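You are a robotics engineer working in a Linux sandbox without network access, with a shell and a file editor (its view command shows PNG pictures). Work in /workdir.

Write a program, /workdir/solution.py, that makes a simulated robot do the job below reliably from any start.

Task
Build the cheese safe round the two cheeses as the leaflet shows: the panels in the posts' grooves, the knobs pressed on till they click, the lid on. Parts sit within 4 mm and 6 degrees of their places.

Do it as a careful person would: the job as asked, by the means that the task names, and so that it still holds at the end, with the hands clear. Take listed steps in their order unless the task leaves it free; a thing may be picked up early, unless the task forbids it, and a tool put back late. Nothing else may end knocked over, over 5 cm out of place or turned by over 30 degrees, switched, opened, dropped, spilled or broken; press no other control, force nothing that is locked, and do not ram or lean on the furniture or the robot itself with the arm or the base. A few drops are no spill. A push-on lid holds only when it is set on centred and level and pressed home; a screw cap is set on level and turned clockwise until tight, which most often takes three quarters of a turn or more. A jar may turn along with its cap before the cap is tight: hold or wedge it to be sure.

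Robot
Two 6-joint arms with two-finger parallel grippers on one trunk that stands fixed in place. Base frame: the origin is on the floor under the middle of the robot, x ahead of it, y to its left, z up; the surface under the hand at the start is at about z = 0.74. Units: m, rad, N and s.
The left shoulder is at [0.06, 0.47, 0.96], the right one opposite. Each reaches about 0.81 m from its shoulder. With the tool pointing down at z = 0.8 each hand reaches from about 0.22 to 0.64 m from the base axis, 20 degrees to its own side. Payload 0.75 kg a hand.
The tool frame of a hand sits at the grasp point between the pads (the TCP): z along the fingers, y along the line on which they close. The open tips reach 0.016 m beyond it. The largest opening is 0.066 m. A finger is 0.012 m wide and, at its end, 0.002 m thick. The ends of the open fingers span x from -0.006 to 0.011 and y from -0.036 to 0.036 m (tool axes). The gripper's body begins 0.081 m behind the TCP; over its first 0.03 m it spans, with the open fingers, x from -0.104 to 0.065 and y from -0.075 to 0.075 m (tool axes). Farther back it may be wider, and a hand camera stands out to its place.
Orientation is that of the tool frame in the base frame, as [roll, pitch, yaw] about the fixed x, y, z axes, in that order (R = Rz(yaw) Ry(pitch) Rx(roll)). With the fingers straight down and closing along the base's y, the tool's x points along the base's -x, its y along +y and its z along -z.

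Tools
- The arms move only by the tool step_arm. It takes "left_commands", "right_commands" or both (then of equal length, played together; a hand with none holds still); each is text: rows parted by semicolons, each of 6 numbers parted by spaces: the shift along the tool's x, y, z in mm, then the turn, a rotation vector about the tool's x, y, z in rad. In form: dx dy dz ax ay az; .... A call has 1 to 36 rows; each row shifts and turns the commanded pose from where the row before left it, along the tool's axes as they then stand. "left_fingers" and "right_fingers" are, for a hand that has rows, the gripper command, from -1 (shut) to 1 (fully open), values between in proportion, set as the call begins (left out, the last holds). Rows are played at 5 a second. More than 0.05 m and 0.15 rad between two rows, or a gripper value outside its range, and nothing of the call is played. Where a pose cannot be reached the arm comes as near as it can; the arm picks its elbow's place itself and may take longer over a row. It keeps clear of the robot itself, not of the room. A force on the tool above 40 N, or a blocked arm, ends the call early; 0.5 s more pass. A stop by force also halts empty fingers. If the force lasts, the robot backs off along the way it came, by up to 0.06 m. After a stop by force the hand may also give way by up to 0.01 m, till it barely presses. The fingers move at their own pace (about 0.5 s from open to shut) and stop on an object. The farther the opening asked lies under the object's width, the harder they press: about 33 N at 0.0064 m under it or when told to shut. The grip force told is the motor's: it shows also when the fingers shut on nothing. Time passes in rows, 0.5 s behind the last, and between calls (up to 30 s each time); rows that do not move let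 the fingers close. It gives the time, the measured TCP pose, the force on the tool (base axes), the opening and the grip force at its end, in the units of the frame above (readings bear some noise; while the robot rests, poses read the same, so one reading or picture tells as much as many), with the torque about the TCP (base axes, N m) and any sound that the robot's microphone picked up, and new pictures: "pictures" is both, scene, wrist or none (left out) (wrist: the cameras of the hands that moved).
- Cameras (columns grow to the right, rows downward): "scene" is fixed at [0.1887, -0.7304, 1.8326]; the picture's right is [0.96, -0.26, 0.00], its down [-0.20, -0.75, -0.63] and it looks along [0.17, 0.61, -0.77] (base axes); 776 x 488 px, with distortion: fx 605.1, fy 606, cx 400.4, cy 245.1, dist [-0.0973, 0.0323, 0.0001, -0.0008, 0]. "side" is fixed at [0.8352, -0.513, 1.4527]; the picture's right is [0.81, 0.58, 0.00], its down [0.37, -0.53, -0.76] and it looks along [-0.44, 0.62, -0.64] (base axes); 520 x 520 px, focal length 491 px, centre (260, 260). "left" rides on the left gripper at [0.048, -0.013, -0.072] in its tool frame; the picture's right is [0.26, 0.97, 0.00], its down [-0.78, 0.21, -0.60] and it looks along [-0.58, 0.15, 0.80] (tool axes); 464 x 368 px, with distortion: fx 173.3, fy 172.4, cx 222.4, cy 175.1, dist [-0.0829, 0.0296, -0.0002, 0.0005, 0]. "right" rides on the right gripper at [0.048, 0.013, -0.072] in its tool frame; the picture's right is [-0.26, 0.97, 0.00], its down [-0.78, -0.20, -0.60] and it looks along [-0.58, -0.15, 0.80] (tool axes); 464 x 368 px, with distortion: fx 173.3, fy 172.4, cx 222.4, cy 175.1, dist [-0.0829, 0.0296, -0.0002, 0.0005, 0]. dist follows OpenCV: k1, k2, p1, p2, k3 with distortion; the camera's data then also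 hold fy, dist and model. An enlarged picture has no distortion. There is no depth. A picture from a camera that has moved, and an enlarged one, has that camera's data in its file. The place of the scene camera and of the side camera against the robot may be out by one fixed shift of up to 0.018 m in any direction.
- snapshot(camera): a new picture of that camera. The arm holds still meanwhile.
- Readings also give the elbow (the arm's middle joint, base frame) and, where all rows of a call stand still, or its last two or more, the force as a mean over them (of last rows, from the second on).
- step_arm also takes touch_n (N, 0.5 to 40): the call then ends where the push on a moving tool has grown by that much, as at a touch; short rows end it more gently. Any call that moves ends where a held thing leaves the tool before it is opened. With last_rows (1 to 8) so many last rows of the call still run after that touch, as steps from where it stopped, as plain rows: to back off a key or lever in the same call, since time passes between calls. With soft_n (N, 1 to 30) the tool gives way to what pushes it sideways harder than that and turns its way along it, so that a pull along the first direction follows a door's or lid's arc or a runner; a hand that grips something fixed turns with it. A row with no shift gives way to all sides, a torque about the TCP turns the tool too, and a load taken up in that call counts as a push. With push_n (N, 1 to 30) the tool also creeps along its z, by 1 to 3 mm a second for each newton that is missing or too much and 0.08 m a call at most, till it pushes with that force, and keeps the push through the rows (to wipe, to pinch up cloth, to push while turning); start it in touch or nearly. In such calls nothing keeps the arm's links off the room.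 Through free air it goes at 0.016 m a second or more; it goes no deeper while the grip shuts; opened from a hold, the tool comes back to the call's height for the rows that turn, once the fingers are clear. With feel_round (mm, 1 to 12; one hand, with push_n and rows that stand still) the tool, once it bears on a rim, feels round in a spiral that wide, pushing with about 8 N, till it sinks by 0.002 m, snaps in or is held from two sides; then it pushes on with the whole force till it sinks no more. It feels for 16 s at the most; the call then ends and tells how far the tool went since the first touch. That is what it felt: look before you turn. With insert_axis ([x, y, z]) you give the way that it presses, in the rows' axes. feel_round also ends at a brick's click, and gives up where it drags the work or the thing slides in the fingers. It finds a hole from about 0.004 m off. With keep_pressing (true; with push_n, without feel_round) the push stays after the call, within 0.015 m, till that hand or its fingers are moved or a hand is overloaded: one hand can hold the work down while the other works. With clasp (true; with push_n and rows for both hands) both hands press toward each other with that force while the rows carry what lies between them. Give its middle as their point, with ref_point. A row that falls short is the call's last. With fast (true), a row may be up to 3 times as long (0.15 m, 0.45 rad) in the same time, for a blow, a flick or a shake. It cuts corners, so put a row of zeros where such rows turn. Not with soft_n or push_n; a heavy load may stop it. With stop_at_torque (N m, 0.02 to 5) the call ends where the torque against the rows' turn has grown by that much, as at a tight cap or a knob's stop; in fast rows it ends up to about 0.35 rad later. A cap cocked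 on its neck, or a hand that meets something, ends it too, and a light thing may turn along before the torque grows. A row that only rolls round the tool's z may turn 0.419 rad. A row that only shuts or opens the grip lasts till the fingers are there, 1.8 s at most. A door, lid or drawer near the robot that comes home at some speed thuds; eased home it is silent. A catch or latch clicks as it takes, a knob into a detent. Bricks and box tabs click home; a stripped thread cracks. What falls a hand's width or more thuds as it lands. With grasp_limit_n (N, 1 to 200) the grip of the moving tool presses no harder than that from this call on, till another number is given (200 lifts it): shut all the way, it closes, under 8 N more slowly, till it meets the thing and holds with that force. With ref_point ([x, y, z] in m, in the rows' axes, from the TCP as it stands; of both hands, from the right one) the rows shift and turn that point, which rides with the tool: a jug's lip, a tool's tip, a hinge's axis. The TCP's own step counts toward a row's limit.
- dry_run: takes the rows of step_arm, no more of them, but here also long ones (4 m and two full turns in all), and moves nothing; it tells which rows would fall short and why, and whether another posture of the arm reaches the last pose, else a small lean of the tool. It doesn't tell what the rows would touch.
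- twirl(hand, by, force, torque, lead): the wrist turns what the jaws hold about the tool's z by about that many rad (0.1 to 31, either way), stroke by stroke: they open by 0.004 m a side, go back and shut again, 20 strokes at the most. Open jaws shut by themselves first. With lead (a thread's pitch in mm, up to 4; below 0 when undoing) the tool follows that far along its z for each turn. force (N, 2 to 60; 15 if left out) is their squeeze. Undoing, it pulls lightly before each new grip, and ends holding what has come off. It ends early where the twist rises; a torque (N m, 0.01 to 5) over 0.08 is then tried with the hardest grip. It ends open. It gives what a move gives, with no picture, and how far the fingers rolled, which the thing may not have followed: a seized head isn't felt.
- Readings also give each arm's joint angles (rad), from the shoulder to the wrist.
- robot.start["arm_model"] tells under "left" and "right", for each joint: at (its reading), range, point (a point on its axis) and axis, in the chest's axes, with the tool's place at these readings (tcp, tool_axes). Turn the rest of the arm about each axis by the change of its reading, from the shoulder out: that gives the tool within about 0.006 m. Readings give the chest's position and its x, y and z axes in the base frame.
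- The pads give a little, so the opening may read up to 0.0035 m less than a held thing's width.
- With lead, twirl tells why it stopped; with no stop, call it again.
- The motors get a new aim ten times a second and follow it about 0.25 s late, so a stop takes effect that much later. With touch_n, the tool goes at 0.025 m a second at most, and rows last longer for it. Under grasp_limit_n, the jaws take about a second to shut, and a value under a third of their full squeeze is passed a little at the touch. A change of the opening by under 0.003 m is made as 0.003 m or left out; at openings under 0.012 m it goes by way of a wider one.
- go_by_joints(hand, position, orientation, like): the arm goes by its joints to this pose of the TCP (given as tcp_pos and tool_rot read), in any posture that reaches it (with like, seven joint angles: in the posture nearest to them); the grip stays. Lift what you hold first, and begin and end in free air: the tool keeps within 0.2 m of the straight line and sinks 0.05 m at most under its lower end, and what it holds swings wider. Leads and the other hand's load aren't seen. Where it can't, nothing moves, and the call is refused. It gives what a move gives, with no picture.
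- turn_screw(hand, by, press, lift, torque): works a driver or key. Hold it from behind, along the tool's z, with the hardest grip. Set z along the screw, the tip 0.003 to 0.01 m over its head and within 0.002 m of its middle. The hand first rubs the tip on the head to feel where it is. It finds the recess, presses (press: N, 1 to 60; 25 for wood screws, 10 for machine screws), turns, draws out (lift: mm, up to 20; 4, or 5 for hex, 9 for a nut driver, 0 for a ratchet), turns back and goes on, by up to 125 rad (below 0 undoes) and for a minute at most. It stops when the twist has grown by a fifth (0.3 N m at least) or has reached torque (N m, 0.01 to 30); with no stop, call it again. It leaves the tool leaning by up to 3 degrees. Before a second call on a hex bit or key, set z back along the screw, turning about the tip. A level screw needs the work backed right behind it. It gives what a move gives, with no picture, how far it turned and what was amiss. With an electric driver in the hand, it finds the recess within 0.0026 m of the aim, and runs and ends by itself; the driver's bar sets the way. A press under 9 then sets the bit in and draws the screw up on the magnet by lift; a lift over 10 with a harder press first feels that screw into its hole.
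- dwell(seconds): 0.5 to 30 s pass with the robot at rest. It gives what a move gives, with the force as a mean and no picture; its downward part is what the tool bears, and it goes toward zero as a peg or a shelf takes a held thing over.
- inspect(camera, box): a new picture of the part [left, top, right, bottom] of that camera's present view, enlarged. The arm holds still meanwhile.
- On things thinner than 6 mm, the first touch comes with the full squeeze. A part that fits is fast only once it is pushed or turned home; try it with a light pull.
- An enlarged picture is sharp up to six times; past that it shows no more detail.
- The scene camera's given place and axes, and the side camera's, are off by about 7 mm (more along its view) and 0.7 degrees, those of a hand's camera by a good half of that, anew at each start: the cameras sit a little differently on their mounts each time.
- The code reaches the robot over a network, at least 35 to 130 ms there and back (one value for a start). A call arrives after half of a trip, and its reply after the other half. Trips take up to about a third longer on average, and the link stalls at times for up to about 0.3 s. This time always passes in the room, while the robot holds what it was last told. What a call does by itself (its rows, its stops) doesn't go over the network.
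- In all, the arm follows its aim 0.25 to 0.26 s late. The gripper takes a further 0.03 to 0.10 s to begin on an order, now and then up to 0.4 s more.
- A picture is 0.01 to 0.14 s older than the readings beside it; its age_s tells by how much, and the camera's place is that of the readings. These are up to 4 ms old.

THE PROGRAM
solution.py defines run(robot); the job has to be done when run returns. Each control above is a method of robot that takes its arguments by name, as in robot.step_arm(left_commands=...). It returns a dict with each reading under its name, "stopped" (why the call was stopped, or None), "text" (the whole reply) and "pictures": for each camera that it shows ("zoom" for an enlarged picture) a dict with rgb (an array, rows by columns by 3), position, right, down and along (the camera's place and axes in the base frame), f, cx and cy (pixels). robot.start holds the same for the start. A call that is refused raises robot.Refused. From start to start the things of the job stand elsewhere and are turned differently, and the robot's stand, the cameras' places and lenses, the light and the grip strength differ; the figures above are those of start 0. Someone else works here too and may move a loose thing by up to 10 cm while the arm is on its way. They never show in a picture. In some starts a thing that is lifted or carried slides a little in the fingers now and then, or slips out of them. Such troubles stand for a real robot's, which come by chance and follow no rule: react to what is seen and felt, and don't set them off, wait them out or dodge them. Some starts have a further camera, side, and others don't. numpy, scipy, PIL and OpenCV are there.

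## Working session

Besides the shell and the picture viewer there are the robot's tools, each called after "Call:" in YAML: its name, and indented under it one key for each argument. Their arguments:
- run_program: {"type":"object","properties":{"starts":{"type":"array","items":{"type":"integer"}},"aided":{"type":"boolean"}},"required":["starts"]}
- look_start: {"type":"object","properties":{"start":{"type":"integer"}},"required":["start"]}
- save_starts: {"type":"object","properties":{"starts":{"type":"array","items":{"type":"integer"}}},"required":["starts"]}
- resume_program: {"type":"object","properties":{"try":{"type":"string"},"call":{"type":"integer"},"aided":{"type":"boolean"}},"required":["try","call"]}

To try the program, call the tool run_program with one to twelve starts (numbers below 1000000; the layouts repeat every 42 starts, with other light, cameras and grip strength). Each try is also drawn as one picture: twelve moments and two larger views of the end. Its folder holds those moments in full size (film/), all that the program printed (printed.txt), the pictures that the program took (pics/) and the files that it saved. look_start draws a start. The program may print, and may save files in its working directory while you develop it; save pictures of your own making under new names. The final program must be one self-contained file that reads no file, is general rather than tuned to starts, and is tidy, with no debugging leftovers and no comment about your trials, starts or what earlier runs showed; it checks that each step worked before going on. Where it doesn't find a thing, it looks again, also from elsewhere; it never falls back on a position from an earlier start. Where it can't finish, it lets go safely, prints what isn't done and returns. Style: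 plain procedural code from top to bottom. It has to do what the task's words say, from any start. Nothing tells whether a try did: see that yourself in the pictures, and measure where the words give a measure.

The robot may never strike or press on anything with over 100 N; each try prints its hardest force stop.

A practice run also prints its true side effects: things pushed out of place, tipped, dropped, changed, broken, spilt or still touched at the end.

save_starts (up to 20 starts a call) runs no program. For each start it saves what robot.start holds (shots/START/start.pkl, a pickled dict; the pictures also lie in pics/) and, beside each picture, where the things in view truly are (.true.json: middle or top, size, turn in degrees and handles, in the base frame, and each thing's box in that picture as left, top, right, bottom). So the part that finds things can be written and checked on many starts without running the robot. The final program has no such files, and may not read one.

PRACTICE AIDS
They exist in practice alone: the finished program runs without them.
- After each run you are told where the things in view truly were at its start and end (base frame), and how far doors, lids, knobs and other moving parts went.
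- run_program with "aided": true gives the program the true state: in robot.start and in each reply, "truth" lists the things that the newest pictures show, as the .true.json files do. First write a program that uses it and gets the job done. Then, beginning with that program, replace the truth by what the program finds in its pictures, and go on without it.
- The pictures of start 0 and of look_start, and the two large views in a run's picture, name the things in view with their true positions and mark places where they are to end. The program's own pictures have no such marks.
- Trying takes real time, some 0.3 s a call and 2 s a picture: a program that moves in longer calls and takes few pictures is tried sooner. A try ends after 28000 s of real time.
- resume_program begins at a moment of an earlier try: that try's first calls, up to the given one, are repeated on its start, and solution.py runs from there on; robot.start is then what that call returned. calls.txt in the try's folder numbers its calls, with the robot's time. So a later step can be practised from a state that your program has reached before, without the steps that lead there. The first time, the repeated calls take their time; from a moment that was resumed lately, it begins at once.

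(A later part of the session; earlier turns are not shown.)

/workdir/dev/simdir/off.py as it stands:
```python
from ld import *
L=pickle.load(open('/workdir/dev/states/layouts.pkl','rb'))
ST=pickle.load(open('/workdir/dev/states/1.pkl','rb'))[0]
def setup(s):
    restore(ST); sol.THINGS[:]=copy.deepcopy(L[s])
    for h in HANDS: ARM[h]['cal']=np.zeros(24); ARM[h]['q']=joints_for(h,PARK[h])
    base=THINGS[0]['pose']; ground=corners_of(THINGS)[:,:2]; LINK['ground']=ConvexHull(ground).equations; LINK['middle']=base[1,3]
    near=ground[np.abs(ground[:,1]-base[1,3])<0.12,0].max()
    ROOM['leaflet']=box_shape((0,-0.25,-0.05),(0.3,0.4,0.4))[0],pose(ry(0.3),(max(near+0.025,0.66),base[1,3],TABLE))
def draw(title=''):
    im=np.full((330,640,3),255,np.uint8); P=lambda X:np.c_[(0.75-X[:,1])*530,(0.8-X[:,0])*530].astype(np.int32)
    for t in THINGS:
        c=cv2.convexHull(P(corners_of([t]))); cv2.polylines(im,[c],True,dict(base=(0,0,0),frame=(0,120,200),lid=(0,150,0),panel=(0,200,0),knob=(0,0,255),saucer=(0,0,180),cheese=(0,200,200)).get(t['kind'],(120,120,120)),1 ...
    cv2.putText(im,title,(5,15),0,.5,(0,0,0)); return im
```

```bash
cd /workdir && cat dev/src/80_skills.py dev/src/90_job.py
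```

```text
# ---------------------------------------------------------------- taking and setting

def holds(hand, thing):
    return abs(ARM[hand]['width'] - size_of(thing, 'width')) < (2.9 * MM if size_of(thing, 'width') < 0.01 else 5 * MM)


def lower(hand, T, step=7 * MM, give=3.5 * MM):
    """Moves the tool straight to T in short steps.  Gives how far short of T it was held up, or 0."""
    start = tool_at(hand)
    length = norm(T[:3, 3] - start[:3, 3])
    way, n = unit(T[:3, 3] - start[:3, 3]), int(length / step) + 1
    for left in np.linspace(length, 0, n + 1)[1:]:
        through = glide(hand, shift(*-left * way) @ T, 0.4 * length / n + 1e-4, learn=False)
        short = (T[:3, 3] - tool_at(hand)[:3, 3]) @ way
        if not through or short > left + give:
            return max(short, 1e-4)
    return 0.0


def approach(hand, thing, grasp):
    """Brings the open fingers round a thing, looking at it on the way."""
    held = ARM[OTHER[hand]]['held'] is thing
    travel(hand, thing['pose'] @ grasp @ shift(z=-BACK), size_of(thing, 'opening'))
    for back in (0.022, 0.0):
        rest(hand)
        before = thing['pose']
        pictures = close_ups([hand], [thing])
        if not held:
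            group = group_of(root_thing(thing))
            locate(group, hand, pictures + (close_ups([hand], group) if len(group) > 1 and back else []))
        if held or thing['on']:
            fit = fit_freely(thing, pictures, hand, thing['pose'] @ grasp, [3 * MM] * 3 + [0.04] * 3)
            if not convincing(fit):
                raise Trouble('the %s is not seen clearly' % thing['kind'])
            set_pose(thing, fit['pose'])
        if norm((before @ grasp - thing['pose'] @ grasp)[:3, 3]) > 0.01:
            raise Moved('the %s has moved' % thing['kind'])
        T = thing['pose'] @ grasp
        if back:
            glide(hand, T @ shift(z=-back))
            settle(hand, T @ shift(z=-back), within=1.2 * MM)
        elif lower(hand, T, 0.012, 4 * MM):
            glide(hand, T @ shift(z=-BACK))
            raise Trouble('the fingers met something at the %s' % thing['kind'])
    settle(hand, T, within=1.0 * MM, tries=3)


def close_on(hand, thing):
    rest(hand, 2, fingers=0.0)
    rest(hand, 2)
    if not holds(hand, thing):
        let_go(hand, size_of(thing, 'opening'))
        raise Trouble('the grip on the %s failed' % thing['kind'])


def take_hold(hand, thing):
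    ARM[hand].update(held=thing, grip=inv(tool_at(hand)) @ thing['pose'])
    thing['on'] = None


def let_go(hand, opening):
    """Opens the fingers and draws them back."""
    ARM[hand].update(held=None, grip=None)
    rest(hand, 2, fingers=opening)
    glide(hand, tool_at(hand) @ shift(z=-BACK), 0.008)


def check_hold(hand):
    thing = ARM[hand]['held']
    if not holds(hand, thing):
        ARM[hand].update(held=None, grip=None)
        raise Trouble('the %s has slipped out of the hand' % thing['kind'])


def pick(hand, thing, grasp):
    park(OTHER[hand])
    approach(hand, thing, grasp)
    close_on(hand, thing)
    take_hold(hand, thing)
    glide(hand, shift(z=LIFT) @ tool_at(hand), 0.005)
    rest(hand)
    check_hold(hand)
    measure_grip(hand, close_ups([hand] + fixed_cameras(), [thing]))


def press(hand):
    """Presses straight down, harder step by step, till something clicks.  Tells whether it did."""
    for depth in np.arange(2, 26, 2) * MM:
        start = tool_at(hand) if depth < 3 * MM else start
        through = glide(hand, shift(z=-depth) @ start, 1.0, learn=False)
        clicked = 'click' in LINK['reply']['text']
        if clicked or not through or LINK['reply'][hand + '_contact_force'][2] > 30:
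            break
    glide(hand, tool_at(hand), learn=False)
    return clicked


def set_into(hand, base, seats):
    """Sets the held thing into the seat that suits the grip best, and lets go.  Gives the seat."""
    thing = ARM[hand]['held']
    rise, entry = size_of(thing, 'rise'), size_of(thing, 'entry')
    stance = stance_of(hand, thing, rise)
    goal = min(like_poses(thing, seats), key=lambda T: stance(T @ inv(ARM[hand]['grip'])))
    seat = inv(base['pose']) @ goal
    tool = lambda height: shift(z=height) @ base['pose'] @ seat @ inv(ARM[hand]['grip'])
    ends = lambda: apply(ARM[hand]['grip'], size_of(thing, 'ends'))

    def look(names):
        rest(hand)
        check_hold(hand)
        there = [thing, new_thing(thing['kind'], base['pose'] @ seat)] if rise < 0.1 else [thing]
        pictures = close_ups(names, there, 0.015)
        measure_grip(hand, pictures)
        locate(group_of(base), hand, pictures + close_ups([hand], group_of(base)))

    travel(hand, tool(rise))
    look([hand] + fixed_cameras())
    for attempt in range(4):
        glide(hand, tool(entry + 4 * MM), 0.005)
        settle(hand, tool(entry + 4 * MM), ends(), 1.2 * MM)
        look([hand] + fixed_cameras())
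        settle(hand, tool(entry + 4 * MM), ends())
        short = lower(hand, tool(0))
        if short < 3 * MM or thing['kind'] == 'knob':
            break
    else:
        raise Trouble('the %s does not go into its place' % thing['kind'])
    if thing['kind'] == 'knob':
        press(hand)
    let_go(hand, size_of(thing, 'opening'))
    thing['pose'] = base['pose'] @ seat
    return seat


def check_seat(hand, thing, seat):
    """Measures a part that has been let go and notes it as built in if it sits right."""
    base = THINGS[0]
    rest(hand)
    pictures = close_ups([hand] + fixed_cameras(), [thing], 0.015)
    thing['on'] = base
    locate(group_of(base), hand, pictures + close_ups([hand], group_of(base)))
    fit = fit_freely(thing, pictures, hand, thing['pose'], [3 * MM] * 3 + [0.05] * 3)
    thing['pose'] = fit['pose']
    miss = untwist(inv(base['pose'] @ seat) @ fit['pose'])
    if not convincing(fit) or norm(miss[:2]) > 3.5 * MM or abs(miss[2]) > 3.5 * MM or norm(miss[3:]) > 0.095:
        thing['on'] = None
        raise Trouble('the %s does not sit right' % thing['kind'])
    thing['pose'] = base['pose'] @ seat @ twist(miss * (1, 1, 0, 0, 0, 0) * (thing['kind'] in ROUND))


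def set_down(hand, T):
    """Stands the held thing on the table at T."""
    thing = ARM[hand]['held']
    stance = stance_of(hand, thing, LIFT)
    T = min(like_poses(thing, [T]), key=lambda T: stance(T @ inv(ARM[hand]['grip'])))
    tool = lambda height: shift(z=height) @ T @ inv(ARM[hand]['grip'])
    travel(hand, tool(LIFT))
    rest(hand)
    check_hold(hand)
    measure_grip(hand, close_ups([hand], [thing]))
    glide(hand, tool(8 * MM), 0.006)
    lower(hand, tool(-1 * MM), 5 * MM)
    thing['pose'] = pose(rz(yaw_of(thing['pose'])), (*thing['pose'][:2, 3], TABLE))
    let_go(hand, size_of(thing, 'opening'))
    rest(hand)
    locate([thing], hand, close_ups([hand], [thing]))


def hand_over(giver, thing, second, meeting):
    taker = OTHER[giver]
    travel(giver, meeting @ inv(ARM[giver]['grip']))
    rest(giver)
    check_hold(giver)
    measure_grip(giver, close_ups([giver] + fixed_cameras(), [thing]))
    approach(taker, thing, second)
    close_on(taker, thing)
    take_hold(taker, thing)
    let_go(giver, size_of(thing, 'opening'))
    park(giver)
    check_hold(taker)
    measure_grip(taker, close_ups([taker] + fixed_cameras(), [thing]))


def slide_base(hand, grasp, site):
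    base = THINGS[0]
    park(OTHER[hand])
    approach(hand, base, grasp)
    close_on(hand, base)
    grip, group = inv(tool_at(hand)) @ base['pose'], group_of(base)
    glide(hand, site @ inv(grip), 0.005, learn=False)
    T = tool_at(hand) @ grip
    move_things(group, pose(rz(yaw_of(T)), (*T[:2, 3], TABLE)) @ inv(base['pose']))
    glide(hand, tool_at(hand) @ shift(z=-0.5 * MM), learn=False)
    let_go(hand, size_of(base, 'opening'))
    rest(hand)
    locate(group, hand, close_ups([hand] + fixed_cameras(), group))
# ---------------------------------------------------------------- the job

def loose(kind):
    return [t for t in THINGS if t['kind'] == kind and t['on'] is not THINGS[0]]


def free_seats(kind):
    base = THINGS[0]
    taken = [t['pose'][:3, 3] for t in THINGS if t['kind'] == kind and t['on'] is base]
    return [T for T in (base['pose'] @ seat for seat in SEATS[kind]) if all(norm(T[:3, 3] - p) > 0.02 for p in taken)]


def cheapest(options):
    """The option whose plan (its first item) costs least."""
    return min(options, key=lambda option: option[0][0])


def inspect_posts():
    """Finds which way the grooves of the posts in the rack face."""
    for post in loose('post'):
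        if not post.get('turned'):
            park('right')
            top = apply(post['pose'], np.array([0, 0, 0.116]))
            travel('left', gaze(top + unit((SHOULDER['left'] - top) * (1, 1, 0)) * 0.02 + (0, 0, 0.17), top, 'left', 0.0))
            rest('left')
            group = group_of(root_thing(post))
            locate(group, 'left', close_ups(['left'], group))
            pictures = close_ups(['left'], [post])
            set_pose(post, fit_freely(post, pictures, 'left', post['pose'], [2 * MM] * 3 + [0.02, 0.02, 0.08])['pose'])
            post['turned'] = turn_to_grooves(post, pictures) > 3


def lasting(thing, site):
    """What stands round a thing once the safe is up at the site."""
    return shapes_of([t for t in all_but([thing]) if t['on'] is None and t['kind'] not in ('base', 'frame', 'cheese', 'saucer')]) + [(WHOLE_SAFE, site)]


def shut_in(thing, site):
    return thing['kind'] == 'knob' and taking_cost(thing, lasting(thing, site)) > 2.5


def passing_places():
    """The room that has to stay free for passing the cheeses from the right hand to the left."""
    among = shapes_of([t for t in THINGS if t['kind'] not in ROUND + ('base', 'frame')])
    among += shapes_of([t for t in loose('knob') if plan_carry('left', t, among=among)[0] > 2.5])
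    spots = [plan_set_down('right', t, among=among)[2] for t in loose('cheese') if plan_carry('left', t, among=among)[0] > 2.5]
    return [(PASSING_PLACE, spot) for spot in spots if spot is not None]


def move_aside(thing, keep_off, site):
    """Stands a thing where it is out of the way and can be taken again."""
    later = lasting(thing, site) if thing['kind'] == 'knob' else None
    for hand in HANDS:
        _, grasp, spot = plan_set_down(hand, thing, keep_off=keep_off, later=later)
        if grasp is not None:
            pick(hand, thing, grasp)
            return set_down(hand, spot)
    raise Trouble('the %s cannot be moved aside' % thing['kind'])


def move_base(keep_off):
    """Slides the base towards the left arm, after moving the frame and whatever else is in the way."""
    base, frame = THINGS[0], loose('frame')[0]
    cost, way, spot = plan_site(base, frame, keep_off, 0.009)
    if cost > 7:
        cost, way, spot = min((cost - 1, way, spot), plan_site(base, frame, keep_off, 0.002, (-0.3, 0.3)), key=lambda plan: plan[0])
    if not way:
        raise Trouble('there is no site for the base')
    small, keep_off = [t for kind in ROUND for t in loose(kind)], keep_off + swept(way, 0.004) + [(SHAPE['frame'], spot)]
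    if spot is not frame['pose']:
        for thing in [t for t in small if gap_between([t], keep_off[-1:]) < 0.012]:
            move_aside(thing, keep_off, way[-1])
        grasp = plan_carry('left', frame, [spot], LIFT)[1]
        if grasp is None:
            raise Trouble('the frame cannot be moved aside')
        pick('left', frame, grasp)
        set_down('left', spot)
    for thing in small:
        if (brushes(outline_of([thing]), way) or shut_in(thing, way[-1])) and taking_cost(thing) < 3:
            move_aside(thing, keep_off, way[-1])
    for site in way[1:]:
        slide_base('left', plan_slide(base, site), site)


def make_room(kind):
    """Moves the base where the seats for the saucers, or after them those for all other parts, are out of reach."""
    base = THINGS[0]
    if kind == 'saucer' and any(plan_carry('left', t, [T])[0] > 2.5 for t, T in zip(loose(kind), free_seats(kind))):
        move_base(passing_places())
    if kind == 'cheese':
        keep_off = passing_places()
        for _ in range(2):
            if reach_cost(base['pose']) > 4 or base['pose'][1, 3] < LINK['middle'] + 0.12:
                move_base(keep_off)
        for knob in loose('knob'):
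            if (shut_in(knob, base['pose']) or gap_between([knob], keep_off) < 0) and taking_cost(knob) < np.inf:
                move_aside(knob, keep_off, base['pose'])


def fetch(kind):
    """Gets a part into a hand that can set it into a free seat, if need be by way of the other hand.  Gives the hand."""
    seats = free_seats(kind)
    if kind == 'post':
        inspect_posts()
    (cost, grasp), hand, thing = cheapest((plan_carry(hand, t, seats), hand, t) for hand in HANDS for t in loose(kind))
    if kind == 'panel' and cost > 1.5:
        (other, first, second, meeting), panel = cheapest((plan_handover('right', t, seats), t) for t in loose(kind))
        if other + 0.7 < cost:
            pick('right', panel, first)
            hand_over('right', panel, second, meeting)
            return 'left'
    elif kind != 'post' and cost > 2.5:
        (other, first, spot), giver, part = cheapest((plan_set_down(giver, t, seats), giver, t) for t in loose(kind) for giver in HANDS)
        if other + 1 < cost:
            pick(giver, part, first)
            set_down(giver, spot)
            hand, thing = 'left', part
            cost, grasp = plan_carry(hand, thing, seats)
    if grasp is None:
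        raise Trouble('no way to bring a %s into place' % kind)
    pick(hand, thing, grasp)
    return hand


def build_in(kind):
    """Brings the parts of one kind into their places."""
    while loose(kind):
        hand = next((hand for hand in HANDS if ARM[hand]['held']), None) or fetch(kind)
        thing = ARM[hand]['held']
        check_seat(hand, thing, set_into(hand, THINGS[0], free_seats(kind)))
```

```bash
cd /workdir && cat dev/src/75_measure.py dev/src/65_things.py
```

```text
# ---------------------------------------------------------------- measuring at close range

FINE = (3, 2, 1.3, 0.8, 0.5, 0.4, 0.3)


class Moved(Trouble):
    """A thing is not where it was; it has been found again."""


def fixed_cameras():
    return [name for name in CAMERA if name not in HANDS]


def close_ups(names, things, margin=8 * MM):
    corners = corners_of(things)
    points = np.concatenate([corners + step for step in margin * BOX_SIDES])
    return [picture for picture in (take_picture(name, points[::max(1, len(points) // 300)]) for name in names) if picture]


def set_pose(thing, T):
    """Notes a measured pose; for a held thing that also tells how it lies in the hand."""
    thing['pose'] = T
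    for hand in HANDS:
        if ARM[hand]['held'] is thing:
            ARM[hand]['grip'] = inv(tool_at(hand)) @ T


def held_body(hand):
    """The held thing as a body that can slide and swing between the pads."""
    thing = ARM[hand]['held']
    swing = 0.05 if thing['kind'] in ROUND + ('lid', 'frame') else 0.02
    return shapes_of([thing]), tool_at(hand) @ PAD, [4 * MM, 1.5 * MM, 4 * MM, swing, 0.1, swing]


def locate(things, hand, pictures):
    """Measures a group of things anew, together with what the hand holds.  Searches for the group if it has moved."""
    held = [ARM[hand]['held']] if ARM[hand]['held'] else []
    place = lambda: things[0]['pose'][:3, 3]
    measure = lambda: fit_bodies([standing_body(things, 3 * MM)] + [held_body(hand) for _ in held], pictures,
                                 shapes_of(all_but(things + held)), FINE, hand)
    move_things(things, resting_pose(things[0]) @ inv(things[0]['pose']))
    before, fits = place(), measure()
    if fits[0]['match'] < 0.6 or not convincing(fits[0]):
        views = [take_picture(name) for name in [hand] + fixed_cameras()]
        find_group(things, views, around(before, 0.14), all_but(things))
        if norm(place() - before) > 0.012:
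            raise Moved('the %s has moved' % things[0]['kind'])
        fits = measure()
    if not convincing(fits[0]):
        raise Trouble('the %s is not where it was' % things[0]['kind'])
    move_things(things, fits[0]['motion'])
    for thing, fit in zip(held, fits[1:]):
        set_pose(thing, fit['motion'] @ thing['pose'])


def fit_freely(thing, pictures, hand, frame, spread, starts=()):
    """The best fit of one thing from its noted pose and, if that does not convince, from other starts."""
    best = None
    for start in [np.eye(4)] + [frame @ twist(x) @ inv(frame) for x in starts]:
        fit = fit_edges([(SHAPE[thing['kind']], start @ thing['pose'])], pictures, frame, spread, shapes_of(all_but([thing])), FINE, hand)
        fit['pose'] = fit['motion'] @ start @ thing['pose']
        if best is None or fit['match'] * fit['colour'] > best['match'] * best['colour']:
            best = fit
        if best['match'] > 0.7 and convincing(best):
            break
    if thing['kind'] in ROUND:
        best['pose'] = best['pose'] @ pose(rz(yaw_of(inv(best['pose']) @ thing['pose'])))
    return best


def measure_grip(hand, pictures):
    """Measures how the held thing lies between the pads, where it can slide and swing."""
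    thing = ARM[hand]['held']
    starts = [(x * MM, 0, z * MM, 0, turn, 0) for x, z in ((0, 0), (0, 6), (5, 3), (-5, 3))
              for turn in (0, 0.08, -0.08, 0.2, -0.2)][1:]
    fit = fit_freely(thing, pictures, hand, *held_body(hand)[1:], starts)
    if not convincing(fit):
        raise Trouble('the %s is not seen in the hand' % thing['kind'])
    moved = norm(corners_of([thing]) - apply(fit['pose'], SHAPE[thing['kind']]['corners'])).max()
    set_pose(thing, fit['pose'])
    return moved


def turn_to_grooves(post, pictures):
    """Turns a post's model by quarters till its grooves lie where the pictures show them.  Gives the lead of that turn."""
    scores = []
    for turn in turns(4):
        T, score = post['pose'] @ turn, 0
        for picture in pictures:
            X, uv, normal, tint = edge_samples([(SHAPE['post'], T)], picture, shapes_of(all_but([post])), 3000)
            local = np.abs(apply(inv(T), X))
            groove = (local[:, :2].min(1) < 6 * MM) & (local[:, :2].max(1) > 5 * MM) & (local[:, 2] > 0.07)
            if groove.sum() > 5:
                sigma = max(0.8, 0.4 * MM * picture['lens']['f'][0] / norm(T[:3, 3] + 0.11 * T[:3, 2] - picture['pose'][:3, 3]))
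                found, weight = edge_candidates(picture, uv[groove], normal[groove], tint[groove], sigma)
                score += ((weight * np.exp(-0.5 * (found / sigma) ** 2)).max(1) - 0.25).sum()
        scores.append(score)
    set_pose(post, post['pose'] @ turns(4)[int(np.argmax(scores))])
    return np.diff(np.sort(scores))[-1]
# ---------------------------------------------------------------- keeping track of the things
# A thing has a kind, a pose and the thing that it sits in ('on'; None on the table or in a hand).

ROUND = ('saucer', 'cheese', 'knob')
LOOKOUTS = {'left': ((0.34, 0.62), (0.5, 0.5), (0.42, 0.3), (0.32, 0.12)),
            'right': ((0.34, -0.4), (0.5, -0.34), (0.42, -0.14))}


def new_thing(kind, T=shift(z=TABLE), on=None):
    return dict(kind=kind, pose=T, on=on, home=None, lost=False)


def root_thing(thing):
    return root_thing(thing['on']) if thing['on'] else thing


def group_of(thing):
    """The thing and all that sits in it."""
    return [thing] + [t for child in THINGS if child['on'] is thing for t in group_of(child)]


def all_but(things):
    return [t for t in THINGS if not any(t is s for s in things)]


def corners_of(things):
    return np.concatenate([apply(T, shape['corners']) for shape, T in shapes_of(things)])


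def move_things(things, motion):
    for thing in things:
        thing['pose'] = motion @ thing['pose']


def level_pose(thing):
    return pose(rz(yaw_of(thing['pose'])), thing['pose'][:3, 3] * (1, 1, 0))


def resting_pose(thing):
    """The thing's pose on the table without the small lean and lift that measuring gives it."""
    return level_pose(thing) @ shift(z=TABLE) if lean_of(thing['pose']) < 0.05 else thing['pose']


def standing_body(things, slack):
    """Things as one body that may have slid by slack on the table.  Those inside the safe's walls are left out."""
    walled = any(thing['kind'] == 'panel' for thing in things)
    turn = 1e-4 if things[0]['kind'] in ROUND and lean_of(things[0]['pose']) < 0.5 else 0.06
    return (shapes_of([thing for thing in things if not (walled and thing['kind'] in ROUND)]),
            shift(*things[0]['pose'][:3, 3]), [slack, slack, 1 * MM, 1e-3, 1e-3, turn])


def convincing(fit):
    return fit['count'] >= 20 and fit['match'] > 0.5 and fit['colour'] > (0.4 if fit['count'] > 600 else 0.55)


def best_views(views, point, count):
    """The views that show the point largest, well inside the picture and not behind the robot."""
    def size(view):
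        seen = apply(inv(view['pose']), point[None])
        if not inside(view['lens'], pixels(view['lens'], seen), 15)[0] or hidden(point[None], view['pose'][:3, 3], solids(view['robot']))[0]:
            return 0
        return view['lens']['f'][0] / norm(seen[0])
    return sorted(views, key=size)[-count:]


def find_group(things, views, area, known):
    """Searches the area for things that form one body, in a place that none of the known things takes up.

    Moves them there and gives the merit of the match, or 0 if they are not found.
    """
    origin, kind = level_pose(things[0]), things[0]['kind']
    upright = lean_of(things[0]['pose']) < 0.5 or lean_of(things[0]['pose']) > 2.6
    period = 1 if kind in ROUND and upright else 90 if kind in ('frame', 'lid') else 360
    yaws = yaw_of(origin) + np.radians(np.arange(0, period, 4))
    taken, before = solids(shapes_of(known)), [t['pose'] for t in things]
    alike = [t for t in known if t['kind'] in ROUND and TINT[t['kind']] == TINT[kind]]
    places = search(cuts_of(things, origin), views, area, yaws, 8, 0.02, alike)
    best, merit, first = before, 0.0, None
    for score, place in places:
        for thing, T in zip(things, before):
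            thing['pose'] = place @ inv(origin) @ T
        cores = solids(shapes_of(things))[1][:, :3]
        if score < max(0.35 if kind == 'knob' else 0.2, 0.75 * (first or 0)) or clearance(cores, taken) < 0:
            continue
        pictures = best_views(views, things[0]['pose'][:3, 3], 5)
        fit, = fit_bodies([standing_body(things, 4 * MM)], pictures, shapes_of(all_but(things)), (4, 2.5, 1.5, 1))
        if convincing(fit) and score * fit['match'] * fit['colour'] > merit:
            best, merit = [fit['motion'] @ t['pose'] for t in things], score * fit['match'] * fit['colour']
            first = first or score
    for thing, T in zip(things, best):
        thing['pose'] = T
    return merit


def look_round(jitter=0.0):
    """Whole views of the table from both hands' lookouts and from the fixed cameras."""
    views = []
    for hand in HANDS:
        park(OTHER[hand])
        for x, y in LOOKOUTS[hand]:
            target = np.array([x + 0.05 + jitter, y - jitter, TABLE])
            eye = target + unit((SHOULDER[hand] - target) * (1, 1, 0)) * (0.1 + jitter) + (0, 0, 0.4)
            travel(hand, gaze(eye, target, hand, 0.0, ahead=0.1))
            views.append(take_picture(hand))
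    park('right')
    return views + [take_picture(name) for name in CAMERA if name not in HANDS]


def survey(base, views):
    """Finds all the parts."""
    THINGS.append(new_thing('base', base))
    post_rack, panel_rack = new_thing('post_rack'), new_thing('panel_rack')
    wanted = [[new_thing('frame')], [new_thing('lid')],
              [panel_rack] + [new_thing('panel', shift(y=y * MM, z=TABLE + 5 * MM), panel_rack) for y in (-63, -21, 21, 63)],
              [post_rack] + [new_thing('post', shift(x=x * MM, z=TABLE + 22 * MM), post_rack) for x in (-84, -28, 28, 84)]]
    wanted += [[new_thing(kind)] for kind in ['saucer'] * 2 + ['cheese'] * 2 + ['knob'] * 4]
    views = views[::4]
    for jitter in (0.0, 0.05, -0.04):
        views = views + look_round(jitter)
        for things in list(wanted):
            if find_group(things, views, WHOLE_TABLE, THINGS):
                THINGS.extend(things)
                wanted = [other for other in wanted if other is not things]
        if not wanted:
            break
    else:
        raise Trouble('not found: ' + ', '.join(things[-1]['kind'] for things in wanted))
    ground = corners_of(THINGS)[:, :2]
    LINK['ground'] = ConvexHull(ground).equations
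    LINK['middle'] = base[1, 3]
    near = ground[np.abs(ground[:, 1] - base[1, 3]) < 0.12, 0].max()
    lean = pose(ry(0.3), (max(near + 0.025, 0.66), base[1, 3], TABLE))
    ROOM['leaflet'] = box_shape((0, -0.25, -0.05), (0.3, 0.4, 0.4))[0], lean
    del ROOM['unknown']
```

```bash
cd /workdir && cat dev/src/70_plan.py
```

```text
# ---------------------------------------------------------------- planning grasps
# Per kind, in mm: where the pads take it, how many like ways round it can be taken, its width there, the opening
# to come with, how far above its seat it starts to enter it, how high it is brought, and the points that enter.

PAD = shift(x=2.5 * MM, z=6 * MM)
BACK, LIFT = 0.05, 0.034
TILTS = [(a, 0) for a in (0, 15, -15, 30, -30, 42, -42, 52)] + [(a, 0.2) for a in (8, 22, 36, 47, 60)]
HANDLING = dict(
    base=dict(at=(0, 88.2, 23), ways=4, width=23, opening=40, entry=0, rise=3),
    saucer=dict(at=(0, 33.2, 19.5), ways=18, width=3.6, opening=15, entry=4, rise=34, ends=circle(30, 0, n=4)),
    cheese=dict(at=(0, 0, 31), ways=18, width=47.5, opening=66, entry=17, rise=38, ends=circle(22, 0, n=4)),
    post=dict(at=(0, 0, 100), ways=4, width=25.5, opening=40, entry=17, rise=34, ends=square(10, -17)),
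    panel=dict(at=(0, 0, 106), ways=2, width=6, opening=22, entry=116, rise=152, ends=square(78, 0, half_y=3)),
    frame=dict(at=(0, 85, 12.5), ways=4, width=29.5, opening=46, entry=23, rise=40, ends=square(85, 0)),
    knob=dict(at=(0, 0, 15), ways=18, width=21, opening=38, entry=11, rise=30, ends=circle(8, 0, n=4)),
    lid=dict(at=(0, 0, 29), ways=16, width=24, opening=42, entry=8, rise=42, ends=square(68, 0)))
SYMMETRY = dict(base=1, saucer=18, cheese=18, post=1, panel=2, frame=4, knob=18, lid=4)


def size_of(thing, key):
    return HANDLING[thing['kind']][key] * MM


def turns(n):
    return [pose(rz(2 * np.pi * k / n)) for k in range(n)]


@functools.cache
def grasps_of(kind):
    """Tool poses in a thing's own frame for taking it, each with its cost: the plain and upright ones are cheapest."""
    how, grasps = HANDLING[kind], []
    at = pose(rx(-0.29 if kind == 'saucer' else 0), np.array(how['at']) * MM)
    ways = [(turn, 0) for turn in turns(how['ways'])]
    if how['ways'] > 4:
        ways += [(turn @ pose(rz(np.pi / how['ways'])), 0.3) for turn, _ in ways]
    if kind in ('panel', 'base'):
        ways += [(turn @ shift(x=x), 0.3) for turn, _ in ways for x in (-0.025, 0.025)]
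    for (degrees, odd), (turn, extra) in itertools.product(TILTS, ways):
        tilt = np.radians(degrees)
        grasps += [(turn @ at @ downward((0, 0, 0), yaw, tilt) @ inv(PAD), 1.6 * tilt ** 2 + 0.15 * (tilt < 0) + odd + extra)
                   for yaw in ((0, np.pi) if how['at'][1] else (0,))]
    if kind in ('knob', 'cheese'):
        grasps += [(shift(z=1.5 * MM) @ grasp @ shift(z=-6 * MM), cost + 0.8) for grasp, cost in grasps if grasp[2, 2] > -0.8]
    points, own = hand_points(how['opening'] * MM), solids([(SHAPE[kind], np.eye(4))])
    return sorted((pair for pair in grasps if clearance(apply(pair[0], points), own) > 1.5 * MM), key=lambda pair: pair[1])


def strain(q):
    """How unwelcome a posture is: stretched out, near a joint's end or with the forearm rolled far."""
    over = np.array([0.8 - q[2], 0.55 - q[4], abs(q[3]) - 1.0, abs(q[5]) - 2.3, q[2] - 2.35, q[1] - 0.9])
    return float(np.maximum(over, 0) @ (2.5, 2, 0.4, 0.7, 1, 1) + 0.03 * abs(q[5]))


def stance_of(hand, thing, rise, among=None):
    """A function that tells what it costs to take or leave the thing with the tool at a pose (infinite: no way).

    The tool also has to get BACK from there with open fingers, and rise with the thing.  It has to keep clear of
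    the (shape, pose) pairs among: all other things if left out, nothing at all if empty.
    """
    points = hand_points(size_of(thing, 'opening'))
    margin = np.interp(-points[:, 2], (-0.012, 0.01, 0.06), (0.001, 0.003, 0.005))
    among = shapes_of(all_but(group_of(thing))) if among is None else among
    scene, known = solids(among + list(ROOM.values())), {}

    def cost(T):
        key = tuple(np.round(T[:3].ravel(), 4))
        if key not in known:
            poses = [T, T @ shift(z=-BACK), shift(z=rise) @ T]
            postures = [joints_for(hand, P) for P in poses]
            room = 0 if any(q is None for q in postures) else 4
            for P in poses if among else []:
                if room >= 1:
                    room = min(room, (distances(apply(P, points), scene) / margin).min())
            if among and room >= 1:
                room = min(room, clearance(apply(links(hand, postures[0])[1], FOREARM['points']), scene) / 0.006)
            known[key] = np.inf if room < 1 else max(map(strain, postures)) + np.interp(room, (1, 1.7, 4), (1.4, 0.7, 0))
        return known[key]
    return cost


def like_poses(thing, seats):
    return [seat @ turn for seat in seats for turn in turns(SYMMETRY[thing['kind']])]


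def best_grasp(thing, taking, start, leaving=None, seats=()):
    """The cost of the cheapest grasp to take the thing at the pose start and leave it in one of the seats, and that grasp."""
    goals, best = like_poses(thing, seats), (np.inf, None)
    for grasp, cost in grasps_of(thing['kind']):
        if cost < best[0]:
            cost += taking(start @ grasp)
        if cost < best[0] and goals:
            cost += min(leaving(goal @ grasp) for goal in goals)
        if cost < best[0]:
            best = cost, grasp
    return best


def plan_carry(hand, thing, seats=(), rise=None, among=None):
    leaving = stance_of(hand, thing, rise or size_of(thing, 'rise'), among)
    return best_grasp(thing, stance_of(hand, thing, LIFT, among), thing['pose'], leaving, seats)


def table_spots(inset, step, among, gap):
    """Places at least inset within the ground that the things stood on at first, and gap from the shapes among.

    Gives the places and their distances from those shapes.
    """
    spots = np.array([(x, y, TABLE) for x in np.arange(0.26, 0.74, step) for y in np.arange(-0.4, 0.8, step)])
    spots = spots[(spots[:, :2] @ LINK['ground'][:, :2].T + LINK['ground'][:, 2]).max(1) < -inset]
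    room = distances(spots + (0, 0, 6 * MM), solids(among), gap + 0.06)
    return spots[room > gap], room[room > gap]


def plan_set_down(hand, thing, seats=(), among=None, keep_off=(), later=None):
    """A free spot to which a hand takes the thing, so that the left hand can take it on from there to a seat.

    By then the shapes later stand round it.  Gives the cost, the first hand's grasp and the spot.
    """
    among = shapes_of(all_but([thing])) if among is None else among
    first = stance_of(hand, thing, LIFT, among)
    second, last = (stance_of('left', thing, rise, later or among) for rise in (LIFT, size_of(thing, 'rise')))
    half = np.abs(SHAPE[thing['kind']]['corners'][:, :2]).max()
    spots, room = table_spots(0.6 * half - 0.018, 0.012, among + list(keep_off), half + 0.01)
    stretch = sum(np.maximum(0, np.abs(norm((spots - SHOULDER[h])[:, :2]) - 0.38) - 0.1) ** 2 for h in {hand, 'left'})
    edge = np.maximum(0, (spots[:, :2] @ LINK['ground'][:, :2].T + LINK['ground'][:, 2]).max(1) + half + 0.01)
    liking = 10 * stretch + 8 * np.maximum(0, half + 0.05 - room) + 15 * edge + 0.2 * norm(spots - thing['pose'][:3, 3])
    best, tried = (np.inf, None, None), []
    for k in np.argsort(liking) if best_grasp(thing, first, thing['pose'])[1] is not None else []:
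        if len(tried) >= (300 if best[0] > 3.5 else 15):
            break
        if stretch[k] < 0.085 and all(norm(spots[k] - other) > 0.016 for other in tried):
            tried.append(spots[k])
            T = pose(rz(0), spots[k])
            cost, grasp = best_grasp(thing, first, thing['pose'], first, [T])
            cost += 15 * edge[k] + 8 * max(0, half + 0.03 - room[k])
            if cost < best[0]:
                cost += best_grasp(thing, second, T, last, seats)[0]
            if cost < best[0]:
                best = cost, grasp, T
    return best


def plan_handover(giver, thing, seats):
    """How one hand takes a panel by an upper corner and passes it to the other, which sets it into a seat.

    Gives the cost, both grasps and the panel's pose at the meeting.
    """
    taker, opening = OTHER[giver], size_of(thing, 'opening')
    taking, leaving = stance_of(giver, thing, LIFT), stance_of(taker, thing, size_of(thing, 'rise'))
    firsts = [(turn @ shift(x=-0.062, z=0.104) @ downward((0, 0, 0), yaw, tilt * np.cos(yaw)) @ inv(PAD), 0.2 * tilt)
              for turn in turns(2) for yaw in (0, np.pi) for tilt in np.radians([35, 45, 55, 65, 75])]
    firsts = [(g, cost + taking(thing['pose'] @ g)) for g, cost in firsts]
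    seconds = [(g, cost + min(leaving(goal @ g) for goal in like_poses(thing, seats))) for g, cost in grasps_of('panel')]
    meetings = [pose(rz(yaw) @ ry(pitch), (x, y, 0.95)) @ turn for x in (0.27, 0.36) for y in (-0.07, 0, 0.07, 0.14)
                for yaw in np.radians([70, 90, 110]) for pitch in (-0.3, 0, 0.3) for turn in turns(2)]
    scene, points = solids(shapes_of(all_but([thing])) + list(ROOM.values())), hand_points(opening)
    best, stances = (np.inf, None, None, None), {hand: stance_of(hand, thing, 0.0, []) for hand in HANDS}
    for (first, a), (second, b) in sorted(itertools.product(firsts, seconds), key=lambda pair: pair[0][1] + pair[1][1]):
        if a + b >= best[0]:
            break
        hand_at = lambda T: solids(finger_shapes(T, opening) + [(PALM, T)])
        gap = min(clearance(apply(second @ shift(z=-back), points), hand_at(first)) for back in (0, BACK / 2, BACK))
        for T in meetings if gap > 0.012 else []:
            cost = a + b + 40 * (0.03 - gap) + stances[giver](T @ first) + stances[taker](T @ second)
            if cost < best[0] and clearance(apply(T, np.r_[SHAPE['panel']['points'], apply(first, points)]), scene) > 0.025:
                best = cost, first, second, T
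    return best


# ---------------------------------------------------------------- the safe's seats, and where to build it

SEATS = dict(
    saucer=[shift(a * MM, a * MM, 10 * MM) for a in (31, -31)],
    cheese=[shift(a * MM, a * MM, 15 * MM) for a in (31, -31)],
    post=[turn @ shift(-85 * MM, -85 * MM, 28 * MM) for turn in turns(4)],
    panel=[turn @ shift(0, 85 * MM, 28 * MM) for turn in turns(4)],
    frame=[shift(z=144 * MM)],
    knob=[turn @ shift(85 * MM, 85 * MM, 156 * MM) for turn in turns(4)],
    lid=[shift(z=148 * MM)])
PASSING_PLACE = make_shape(drums([(52, 0), (52, 20)]), gap=50)
WHOLE_SAFE = make_shape([block((-100, -100, 0), (100, 100, 178))], gap=50)


def swept(poses, margin=0.0):
    """The space that the base or the frame takes up on its way through the poses."""
    outline = block((-0.1 - margin, -0.1 - margin, 0), (0.1 + margin, 0.1 + margin, 0.028))
    return [(make_shape([np.r_[apply(A, outline), apply(B, outline)] / MM], gap=1000), np.eye(4))
            for A, B in zip(poses, poses[1:] or poses)]


def gap_between(things, items):
    scene = solids(items)
    return min([clearance(apply(T, shape['points']), scene) for shape, T in shapes_of(things)] + [0.03])


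def reach_cost(site):
    """What it costs the left arm to reach the seats of posts and panels with the base at the site."""
    posts, total = [(SHAPE['post'], site @ seat) for seat in SEATS['post']], 0
    for thing, among in ((new_thing('post'), []), (new_thing('panel'), posts)):
        stance = stance_of('left', thing, size_of(thing, 'rise'), among)
        total += sum(min(6, best_grasp(thing, stance, site @ seat)[0]) for seat in SEATS[thing['kind']])
    return total


def outline_of(things):
    """Points round the things, seen from above."""
    rings = [flat[ConvexHull(flat).vertices] for flat in (corners_of([thing])[:, :2] for thing in things)]
    return np.concatenate([np.linspace(a, b, int(norm(a - b) / 0.006) + 2) for ring in rings for a, b in zip(ring, np.roll(ring, 1, 0))])


def side_gaps(points, A, B):
    """How near the base's sides come to each point while it slides from one pose to another."""
    share = np.linspace(0, 1, int(norm(A[:2, 3] - B[:2, 3]) / 0.012) + 2)[:, None]
    yaw = yaw_of(A) + share * yaw_of(inv(A) @ B)
    x, y = np.moveaxis(points - (A[:2, 3] + share * (B[:2, 3] - A[:2, 3]))[:, None], 2, 0)
    return np.maximum(np.abs(x * np.cos(yaw) + y * np.sin(yaw)), np.abs(y * np.cos(yaw) - x * np.sin(yaw))).min(0) - 0.1


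def brushes(points, way, gap=0.009, start=None):
    """Whether the base, sliding through these poses, comes within gap of a point, and closer than it stands at the start."""
    start = way[0] if start is None else start
    least = np.minimum(gap, side_gaps(points, start, start) - 0.002)
    return any((side_gaps(points, A, B) < least).any() for A, B in zip(way, way[1:]))


def taking_cost(thing, among=None):
    return min(plan_carry(hand, thing, among=among)[0] for hand in HANDS)


def plan_site(base, frame, keep_off, gap, odd_turns=()):
    """How the base slides, gap clear of what stays, to where the left arm reaches it best.

    Where no site is within reach at one go, the base goes as far left as it can, to make room for the frame.
    Gives the cost, the poses that the base passes and the frame's spot meanwhile.
    """
    small = [t for t in THINGS if t['on'] is None and t['kind'] in ROUND]
    movable = [t for t in small if plan_carry('left', t)[0] < 3]
    shut_in = [t for t in small if taking_cost(t) > 3]
    staying = [t for t in all_but(movable + [base, frame]) if t['on'] is None]
    rack, start, border = next(t for t in THINGS if t['kind'] == 'post_rack'), base['pose'], outline_of(staying)
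    square = (yaw_of(inv(start) @ rack['pose']) + np.pi / 4) % (np.pi / 2) - np.pi / 4
    rotations = [rz(yaw_of(start) + turn) for turn in (0, square, *odd_turns)]
    distance = lambda T: norm(T[:2, 3] - SHOULDER['left'][:2])
    outside = lambda T: (LINK['ground'] @ np.r_[T[:2, 3], 1]).max()
    chores = lambda blocks: sum(1.0 if t['kind'] == 'saucer' else 0.4 for t in movable if blocks(t))

    def places(inset, step, least):
        options = [pose(R, spot) for spot in table_spots(inset, step, shapes_of(staying) + keep_off, 0.1)[0] for R in rotations]
        return [T for T in options if side_gaps(border, T, T).min() > least]

    def site_cost(T):
        cost = reach_cost(T) if distance(T) < 0.58 else 6
        return cost + 2 * norm(T[:2, 3] - start[:2, 3]) if cost < 6 else 14 - 20 * min(T[1, 3] - LINK['middle'], 0.24) + 3 * distance(T)

    spots = [(15 * max(0, outside(T) + 0.05) + distance(T) + chores(lambda t: gap_between([t], [(SHAPE['frame'], T)]) < 0.012), T)
             for T in places(-0.03, 0.02, gap + 0.009) if distance(T) < 0.66]
    spots = sorted(spots + [(0, frame['pose'])], key=lambda entry: entry[0])
    sites = [(site_cost(T), T) for T in places(0.03, 0.015, gap + 0.007) if T[1, 3] > LINK['middle'] + 0.14 and distance(T) < 0.64]
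    stops = [T for T in places(0.03, 0.007, gap) if not brushes(border, [start, T], gap)]
    best = np.inf, [], frame['pose']
    for cost, site in sorted(sites, key=lambda entry: entry[0]):
        if cost > best[0]:
            break
        length = lambda T: norm(T[:2, 3] - start[:2, 3]) + norm(T[:2, 3] - site[:2, 3])
        ways = [[start, site]] + [[start, stop, site] for stop in sorted(stops, key=length)[:600]]
        way = next((way for way in ways if not brushes(border, way[-2:], gap, start)), None)
        if way:
            cost += 0.3 * len(way) + chores(lambda t: brushes(outline_of([t]), way))
            for thing in shut_in:
                among = shapes_of(all_but([thing, frame] + group_of(base))) + [(SHAPE['base'], site)]
                cost += min(8, max(0, taking_cost(thing, among) - 1.5))
            taken = swept(way)
            for effort, spot in spots:
                if cost + effort < best[0] and gap_between([new_thing('frame', spot)], taken) > gap + 0.016:
                    best = cost + effort, way, spot
    return best


def plan_slide(base, site):
    """The grasp on the base's wall with which the left hand draws it to the site."""
    stance, ahead = stance_of('left', base, 0.003), unit(site[:2, 3] - base['pose'][:2, 3])
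    best = np.inf, None
    for grasp, cost in grasps_of('base'):
        leading = unit((base['pose'] @ grasp)[:2, 3] - base['pose'][:2, 3]) @ ahead
        cost += 1.5 * (1 - leading ** 2) + 0.3 * (1 - leading)
        if cost < best[0]:
            cost += max(stance(between(base['pose'], site, share) @ grasp) for share in np.linspace(0, 1, 6))
        if cost < best[0]:
            best = cost, grasp
    if best[1] is None:
        raise Trouble('the base cannot be slid')
    return best[1]
```

```bash
cd /workdir && cat dev/src/30_arm.py; cat dev/t32.py dev/t33.py
```

```text
# ---------------------------------------------------------------- arm model
# Joint vectors are in terms of the readings.  An arm's calibration turns them into true poses: it holds
# joint offsets (6), the camera's shift on the hand (6), the shoulder's shift (6) and each joint's sag (6).

TURN = {'left': -1.0, 'right': 1.0}
SHOULDER = {'left': np.array([0.06, 0.47, 0.96]), 'right': np.array([0.06, -0.47, 0.96])}
ELBOW_OUT, LINK_LENGTH, HAND_LENGTH = 0.05955, 0.3, 0.1998
JOINT_LOW = np.array([-1.7, -1.2, 0.42, -2.3, 0.15, -2.9])
JOINT_HIGH = np.array([2.2, 1.2, 2.7, 2.3, 2.05, 2.9])
CALIBRATION_SPREAD = np.r_[0.02, 0.01, 0.01, [0.05] * 3, 0.003, 0.003, 0.007, [0.005] * 3,
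                           0.008, 0.008, 0.003, [0.004] * 3, 1e-5, 0.0005, 0.001, [0.003] * 3]
OPENING = 0.066


def links(hand, q):
    """Poses of upper arm, forearm and tool of the ideal arm."""
    s = TURN[hand]
    upper = pose(rz(s * q[0]) @ ry(q[1]), SHOULDER[hand])
    fore = upper @ pose(ry(q[2]), (ELBOW_OUT, 0, LINK_LENGTH))
    R = rz(s * q[3]) @ ry(q[4]) @ rz(s * q[5])
    return upper, fore, fore @ pose(R, R[:, 2] * HAND_LENGTH + (0, 0, LINK_LENGTH))


def joint_axes(hand, q):
    """A point on each joint's axis, the axes, and the tool pose of the ideal arm."""
    s = TURN[hand]
    upper, fore, tool = links(hand, q)
    wrist = tool[:3, 3] - HAND_LENGTH * tool[:3, 2]
    points = np.array([upper[:3, 3], upper[:3, 3], fore[:3, 3], wrist, wrist, wrist])
    pitch = fore[:3, :3] @ rz(s * q[3])[:, 1]
    return points, np.array([(0, 0, s), upper[:3, 1], upper[:3, 1], s * fore[:3, 2], pitch, s * tool[:3, 2]]), tool


def weight_torque(hand, q):
    points, axes, tool = joint_axes(hand, q)
    upper = points[1] + 0.7 * (points[2] - points[1])
    fore = (points[2] + points[3]) / 2
    palm = points[3] + 0.09 * tool[:3, 2] - 0.01 * tool[:3, 0]
    arm = 0.9 * (palm - points)
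    arm[:3] += 0.8 * (fore - points[:3])
    arm[:2] += 0.8 * (upper - points[:2])
    return 9.81 * (axes[:, 1] * arm[:, 0] - axes[:, 0] * arm[:, 1])


def ideal_joints(hand, T):
    """Joints of the ideal arm (elbow up, wrist bent down) for a tool pose, or None out of reach."""
    s = TURN[hand]
    w = T[:3, 3] - HAND_LENGTH * T[:3, 2] - SHOULDER[hand]
    a, b, crook = np.hypot(ELBOW_OUT, LINK_LENGTH), LINK_LENGTH, np.arctan2(ELBOW_OUT, LINK_LENGTH)
    c = (w @ w - a * a - b * b) / (2 * a * b)
    if abs(c) > 1:
        return None
    heading, bend = np.arctan2(w[1], w[0]), np.arccos(c)
    rise = np.arctan2(np.hypot(w[0], w[1]), w[2]) - np.arctan2(b * np.sin(bend), a + b * c)
    M = (rz(heading) @ ry(rise + bend)).T @ T[:3, :3]
    return np.array([s * heading, rise - crook, bend + crook, s * np.arctan2(M[1, 2], M[0, 2]),
                     np.arccos(np.clip(M[2, 2], -1, 1)), s * np.arctan2(M[2, 1], -M[2, 0])])


def root_of(hand, cal):
    return pose(None, SHOULDER[hand]) @ twist(cal[12:18]) @ pose(None, -SHOULDER[hand])


def tool_at(hand, q=None, cal=None):
    """The true tool pose at these joint readings (the present ones if left out)."""
    q = ARM[hand]['q'] if q is None else q
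    cal = ARM[hand]['cal'] if cal is None else cal
    return root_of(hand, cal) @ links(hand, q + cal[:6] + cal[18:] * weight_torque(hand, q))[2]


def eye_of(hand, cal=None):
    """The hand camera's pose in the tool frame."""
    return CAMERA[hand]['mount'] @ twist((ARM[hand]['cal'] if cal is None else cal)[6:12])


def joints_for(hand, T, slack=0.0):
    """The joint readings that put the tool truly at T, or None beyond the joints' working range."""
    cal = ARM[hand]['cal']
    q = ideal_joints(hand, inv(root_of(hand, cal)) @ T)
    if q is None:
        return None
    q = q - cal[:6]
    q = q - cal[18:] * weight_torque(hand, q)
    return q if np.all(q > JOINT_LOW - slack) and np.all(q < JOINT_HIGH + slack) else None


def finger_shapes(T, width):
    mirror = pose(np.diag([1.0, -1.0, 1.0]))
    return [(FINGER, T @ shift(y=width / 2)), (FINGER, T @ mirror @ shift(y=width / 2))]


def arm_shapes(hand):
    arm, T = ARM[hand], tool_at(hand)
    upper, fore, _ = links(hand, arm['q'])
    return finger_shapes(T, arm['width']) + [(PALM, T), (FOREARM, fore), (UPPER_ARM, upper)]


def read_tool(reply, hand):
    return pose(Rotation.from_euler('xyz', reply[hand + '_tool_rot']).as_matrix(), reply[hand + '_tcp_pos'])


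def take_readings(reply):
    """Notes a reply.  The coarse joint readings are refined with the tool pose; held things move along."""
    LINK['reply'] = reply
    for hand in HANDS:
        q = np.delete(np.array(reply[hand + '_joint angles'], float), 2)
        points, axes, tool = joint_axes(hand, q)
        seen = read_tool(reply, hand)
        miss = np.r_[seen[:3, 3] - tool[:3, 3], untwist(seen @ inv(tool))[3:]]
        noise = np.repeat([0.15 * MM, 0.001], 3)
        J = np.c_[np.cross(axes, tool[:3, 3] - points), axes].T / noise[:, None]
        q += np.linalg.solve(J.T @ J + np.eye(6) / 0.0006 ** 2, J.T @ (miss / noise))
        ARM[hand].update(q=q, width=reply[hand + '_gripper_width'])
        if ARM[hand]['held']:
            ARM[hand]['held']['pose'] = tool_at(hand) @ ARM[hand]['grip']
    return reply
from off import *
OUT=[]; ROUTE=len(sys.argv)>1 and sys.argv[1]=='r'
def go(h,T,w=0.03):
    q=joints_for(h,T,0.05)
    if q is None: raise Trouble('reach')
    if ROUTE: sol.find_route(h,q,w)
    put(h,T)
def put(h,T):
    ARM[h]['q']=joints_for(h,T,0.1)
    if ARM[h]['held']: ARM[h]['held']['pose']=tool_at(h)@ARM[h]['grip']
def tl(g): return '%.0f'%np.degrees(np.arccos(-g[2,2]))
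def park_(h):
    if norm(tool_at(h)[:3,3]-PARK[h][:3,3])>0.05: go(h,PARK[h])
def pick_(h,t,g):
    park_(OTHER[h]); T=t['pose']@g; ARM[h]['width']=size_of(t,'opening'); go(h,T@shift(z=-BACK),ARM[h]['width']); put(h,T); ARM[h]['width']=size_of(t,'width'); take_hold(h,t); put(h,shift(z=0.034)@T); OUT.append(h[0].upper()+t['kind'][:2]+tl(g))
def drop(h,T):
    t=ARM[h]['held']; put(h,T@inv(ARM[h]['grip'])); ARM[h].update(held=None,grip=None,width=size_of(t,'opening')); t['pose']=T; put(h,tool_at(h)@shift(z=-BACK))
def set_down_(h,T):
    t=ARM[h]['held']; st=stance_of(h,t,LIFT); T=min(like_poses(t,[T]),key=lambda G:st(G@inv(ARM[h]['grip'])))
    go(h,shift(z=0.034)@T@inv(ARM[h]['grip']),ARM[h]['width']); drop(h,T); OUT[-1]+='>T'
def set_into_(h,base,seats):
    t=ARM[h]['held']; st=stance_of(h,t,size_of(t,'rise')); T=min(like_poses(t,seats),key=lambda G:st(G@inv(ARM[h]['grip']))); OUT[-1]+='(%.1f)'%st(T@inv(ARM[h]['grip']))
    go(h,shift(z=size_of(t,'rise'))@T@inv(ARM[h]['grip']),ARM[h]['width']); drop(h,T); return inv(base['pose'])@T
def check_(h,t,seat): t['on']=THINGS[0]
def hand_(giver,t,second,meeting):
    go(giver,meeting@inv(ARM[giver]['grip']),0.006); h=OTHER[giver]; ARM[h]['width']=0.022; go(h,meeting@second@shift(z=-BACK),0.022); put(h,meeting@second); take_hold(h,t); ARM[giver].update(held=None); put(giver,tool_at(giver)@shift(z=-BACK)); park_(giver); OUT[-1]+='>H'+tl(second)
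def slide_(h,g,site):
    b=THINGS[0]; park_(OTHER[h]); ARM[h]['width']=0.04; go(h,b['pose']@g@shift(z=-BACK),0.04); move_things(group_of(b),site@inv(b['pose'])); put(h,site@g@shift(z=-BACK)); OUT.append('slide%s(%.2f,%.2f)'%(tl(g),*site[:2,3]))
sol.park=park_; sol.pick=pick_; sol.set_down=set_down_; sol.set_into=set_into_; sol.check_seat=check_; sol.hand_over=hand_; sol.slide_base=slide_; sol.inspect_posts=lambda:0
if __name__=='__main__':
  for s in [int(a) for a in sys.argv[1:] if a!='r']:
    setup(s); OUT.clear(); t0=time.time()
    for h in HANDS: ARM[h].update(held=None,grip=None,width=0.066)
    for t in THINGS: t.update(lost=False,home=None)
    try:
        for k in SEATS: sol.make_room(k); sol.build_in(k)
    except Trouble as e: OUT.append('FAIL %s'%e)
    print(s,' '.join(OUT).replace('(0.0)','').replace('(0.1)',''),'%.0fs'%(time.time()-t0),flush=True)
from t32 import *
P=lambda X:np.c_[(0.75-X[:,1])*530,(0.8-X[:,0])*530].astype(np.int32)
def save(n): pickle.dump(copy.deepcopy(dict(ARM=ARM,CAMERA=CAMERA,THINGS=THINGS,ROOM=ROOM,LINK=LINK)),open('/workdir/dev/states/%s.pkl'%n,'wb'))
def back(n): st=pickle.load(open('/workdir/dev/states/%s.pkl'%n,'rb')); restore(st); LINK.update(st['LINK'])
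def show(names):
    ims=[]
    for n in names:
        back(n); im=draw(n); ims.append(im)
        for p in P(table_spots(0.0,0.01,[],-1)[0]): im[p[1],p[0]]=(150,150,150)
        for h,c in (('left',(255,150,150)),('right',(255,150,255))):
            for r in (0.52,0.66): cv2.circle(im,(int((0.75-SHOULDER[h][1])*530),int((0.8-SHOULDER[h][0])*530)),int(r*530),c,1)
    while len(ims)%3: ims.append(ims[-1]*0)
    cv2.imwrite('/workdir/dev/m1.png',np.vstack([np.hstack(ims[i:i+3]) for i in range(0,len(ims),3)]))
if __name__=='__main__':
  for s in [a for a in sys.argv[1:] if a!='r']:
    if '_' in s: ck(s.split(':')[0],int(s.split(':')[1]) if ':' in s else None)
    else: setup(int(s))
    OUT.clear(); t0=time.time()
    for h in HANDS: ARM[h].update(held=None,grip=None,width=0.066)
    try:
        for k in SEATS:
            if loose(k): sol.make_room(k); sol.build_in(k)
    except Trouble as e: OUT.append('FAIL %s'%e); save('f'+s.split(':')[0])
    print(s,' '.join(OUT).replace('(0.0)','').replace('(0.1)',''),'%.0fs'%(time.time()-t0),flush=True)
```

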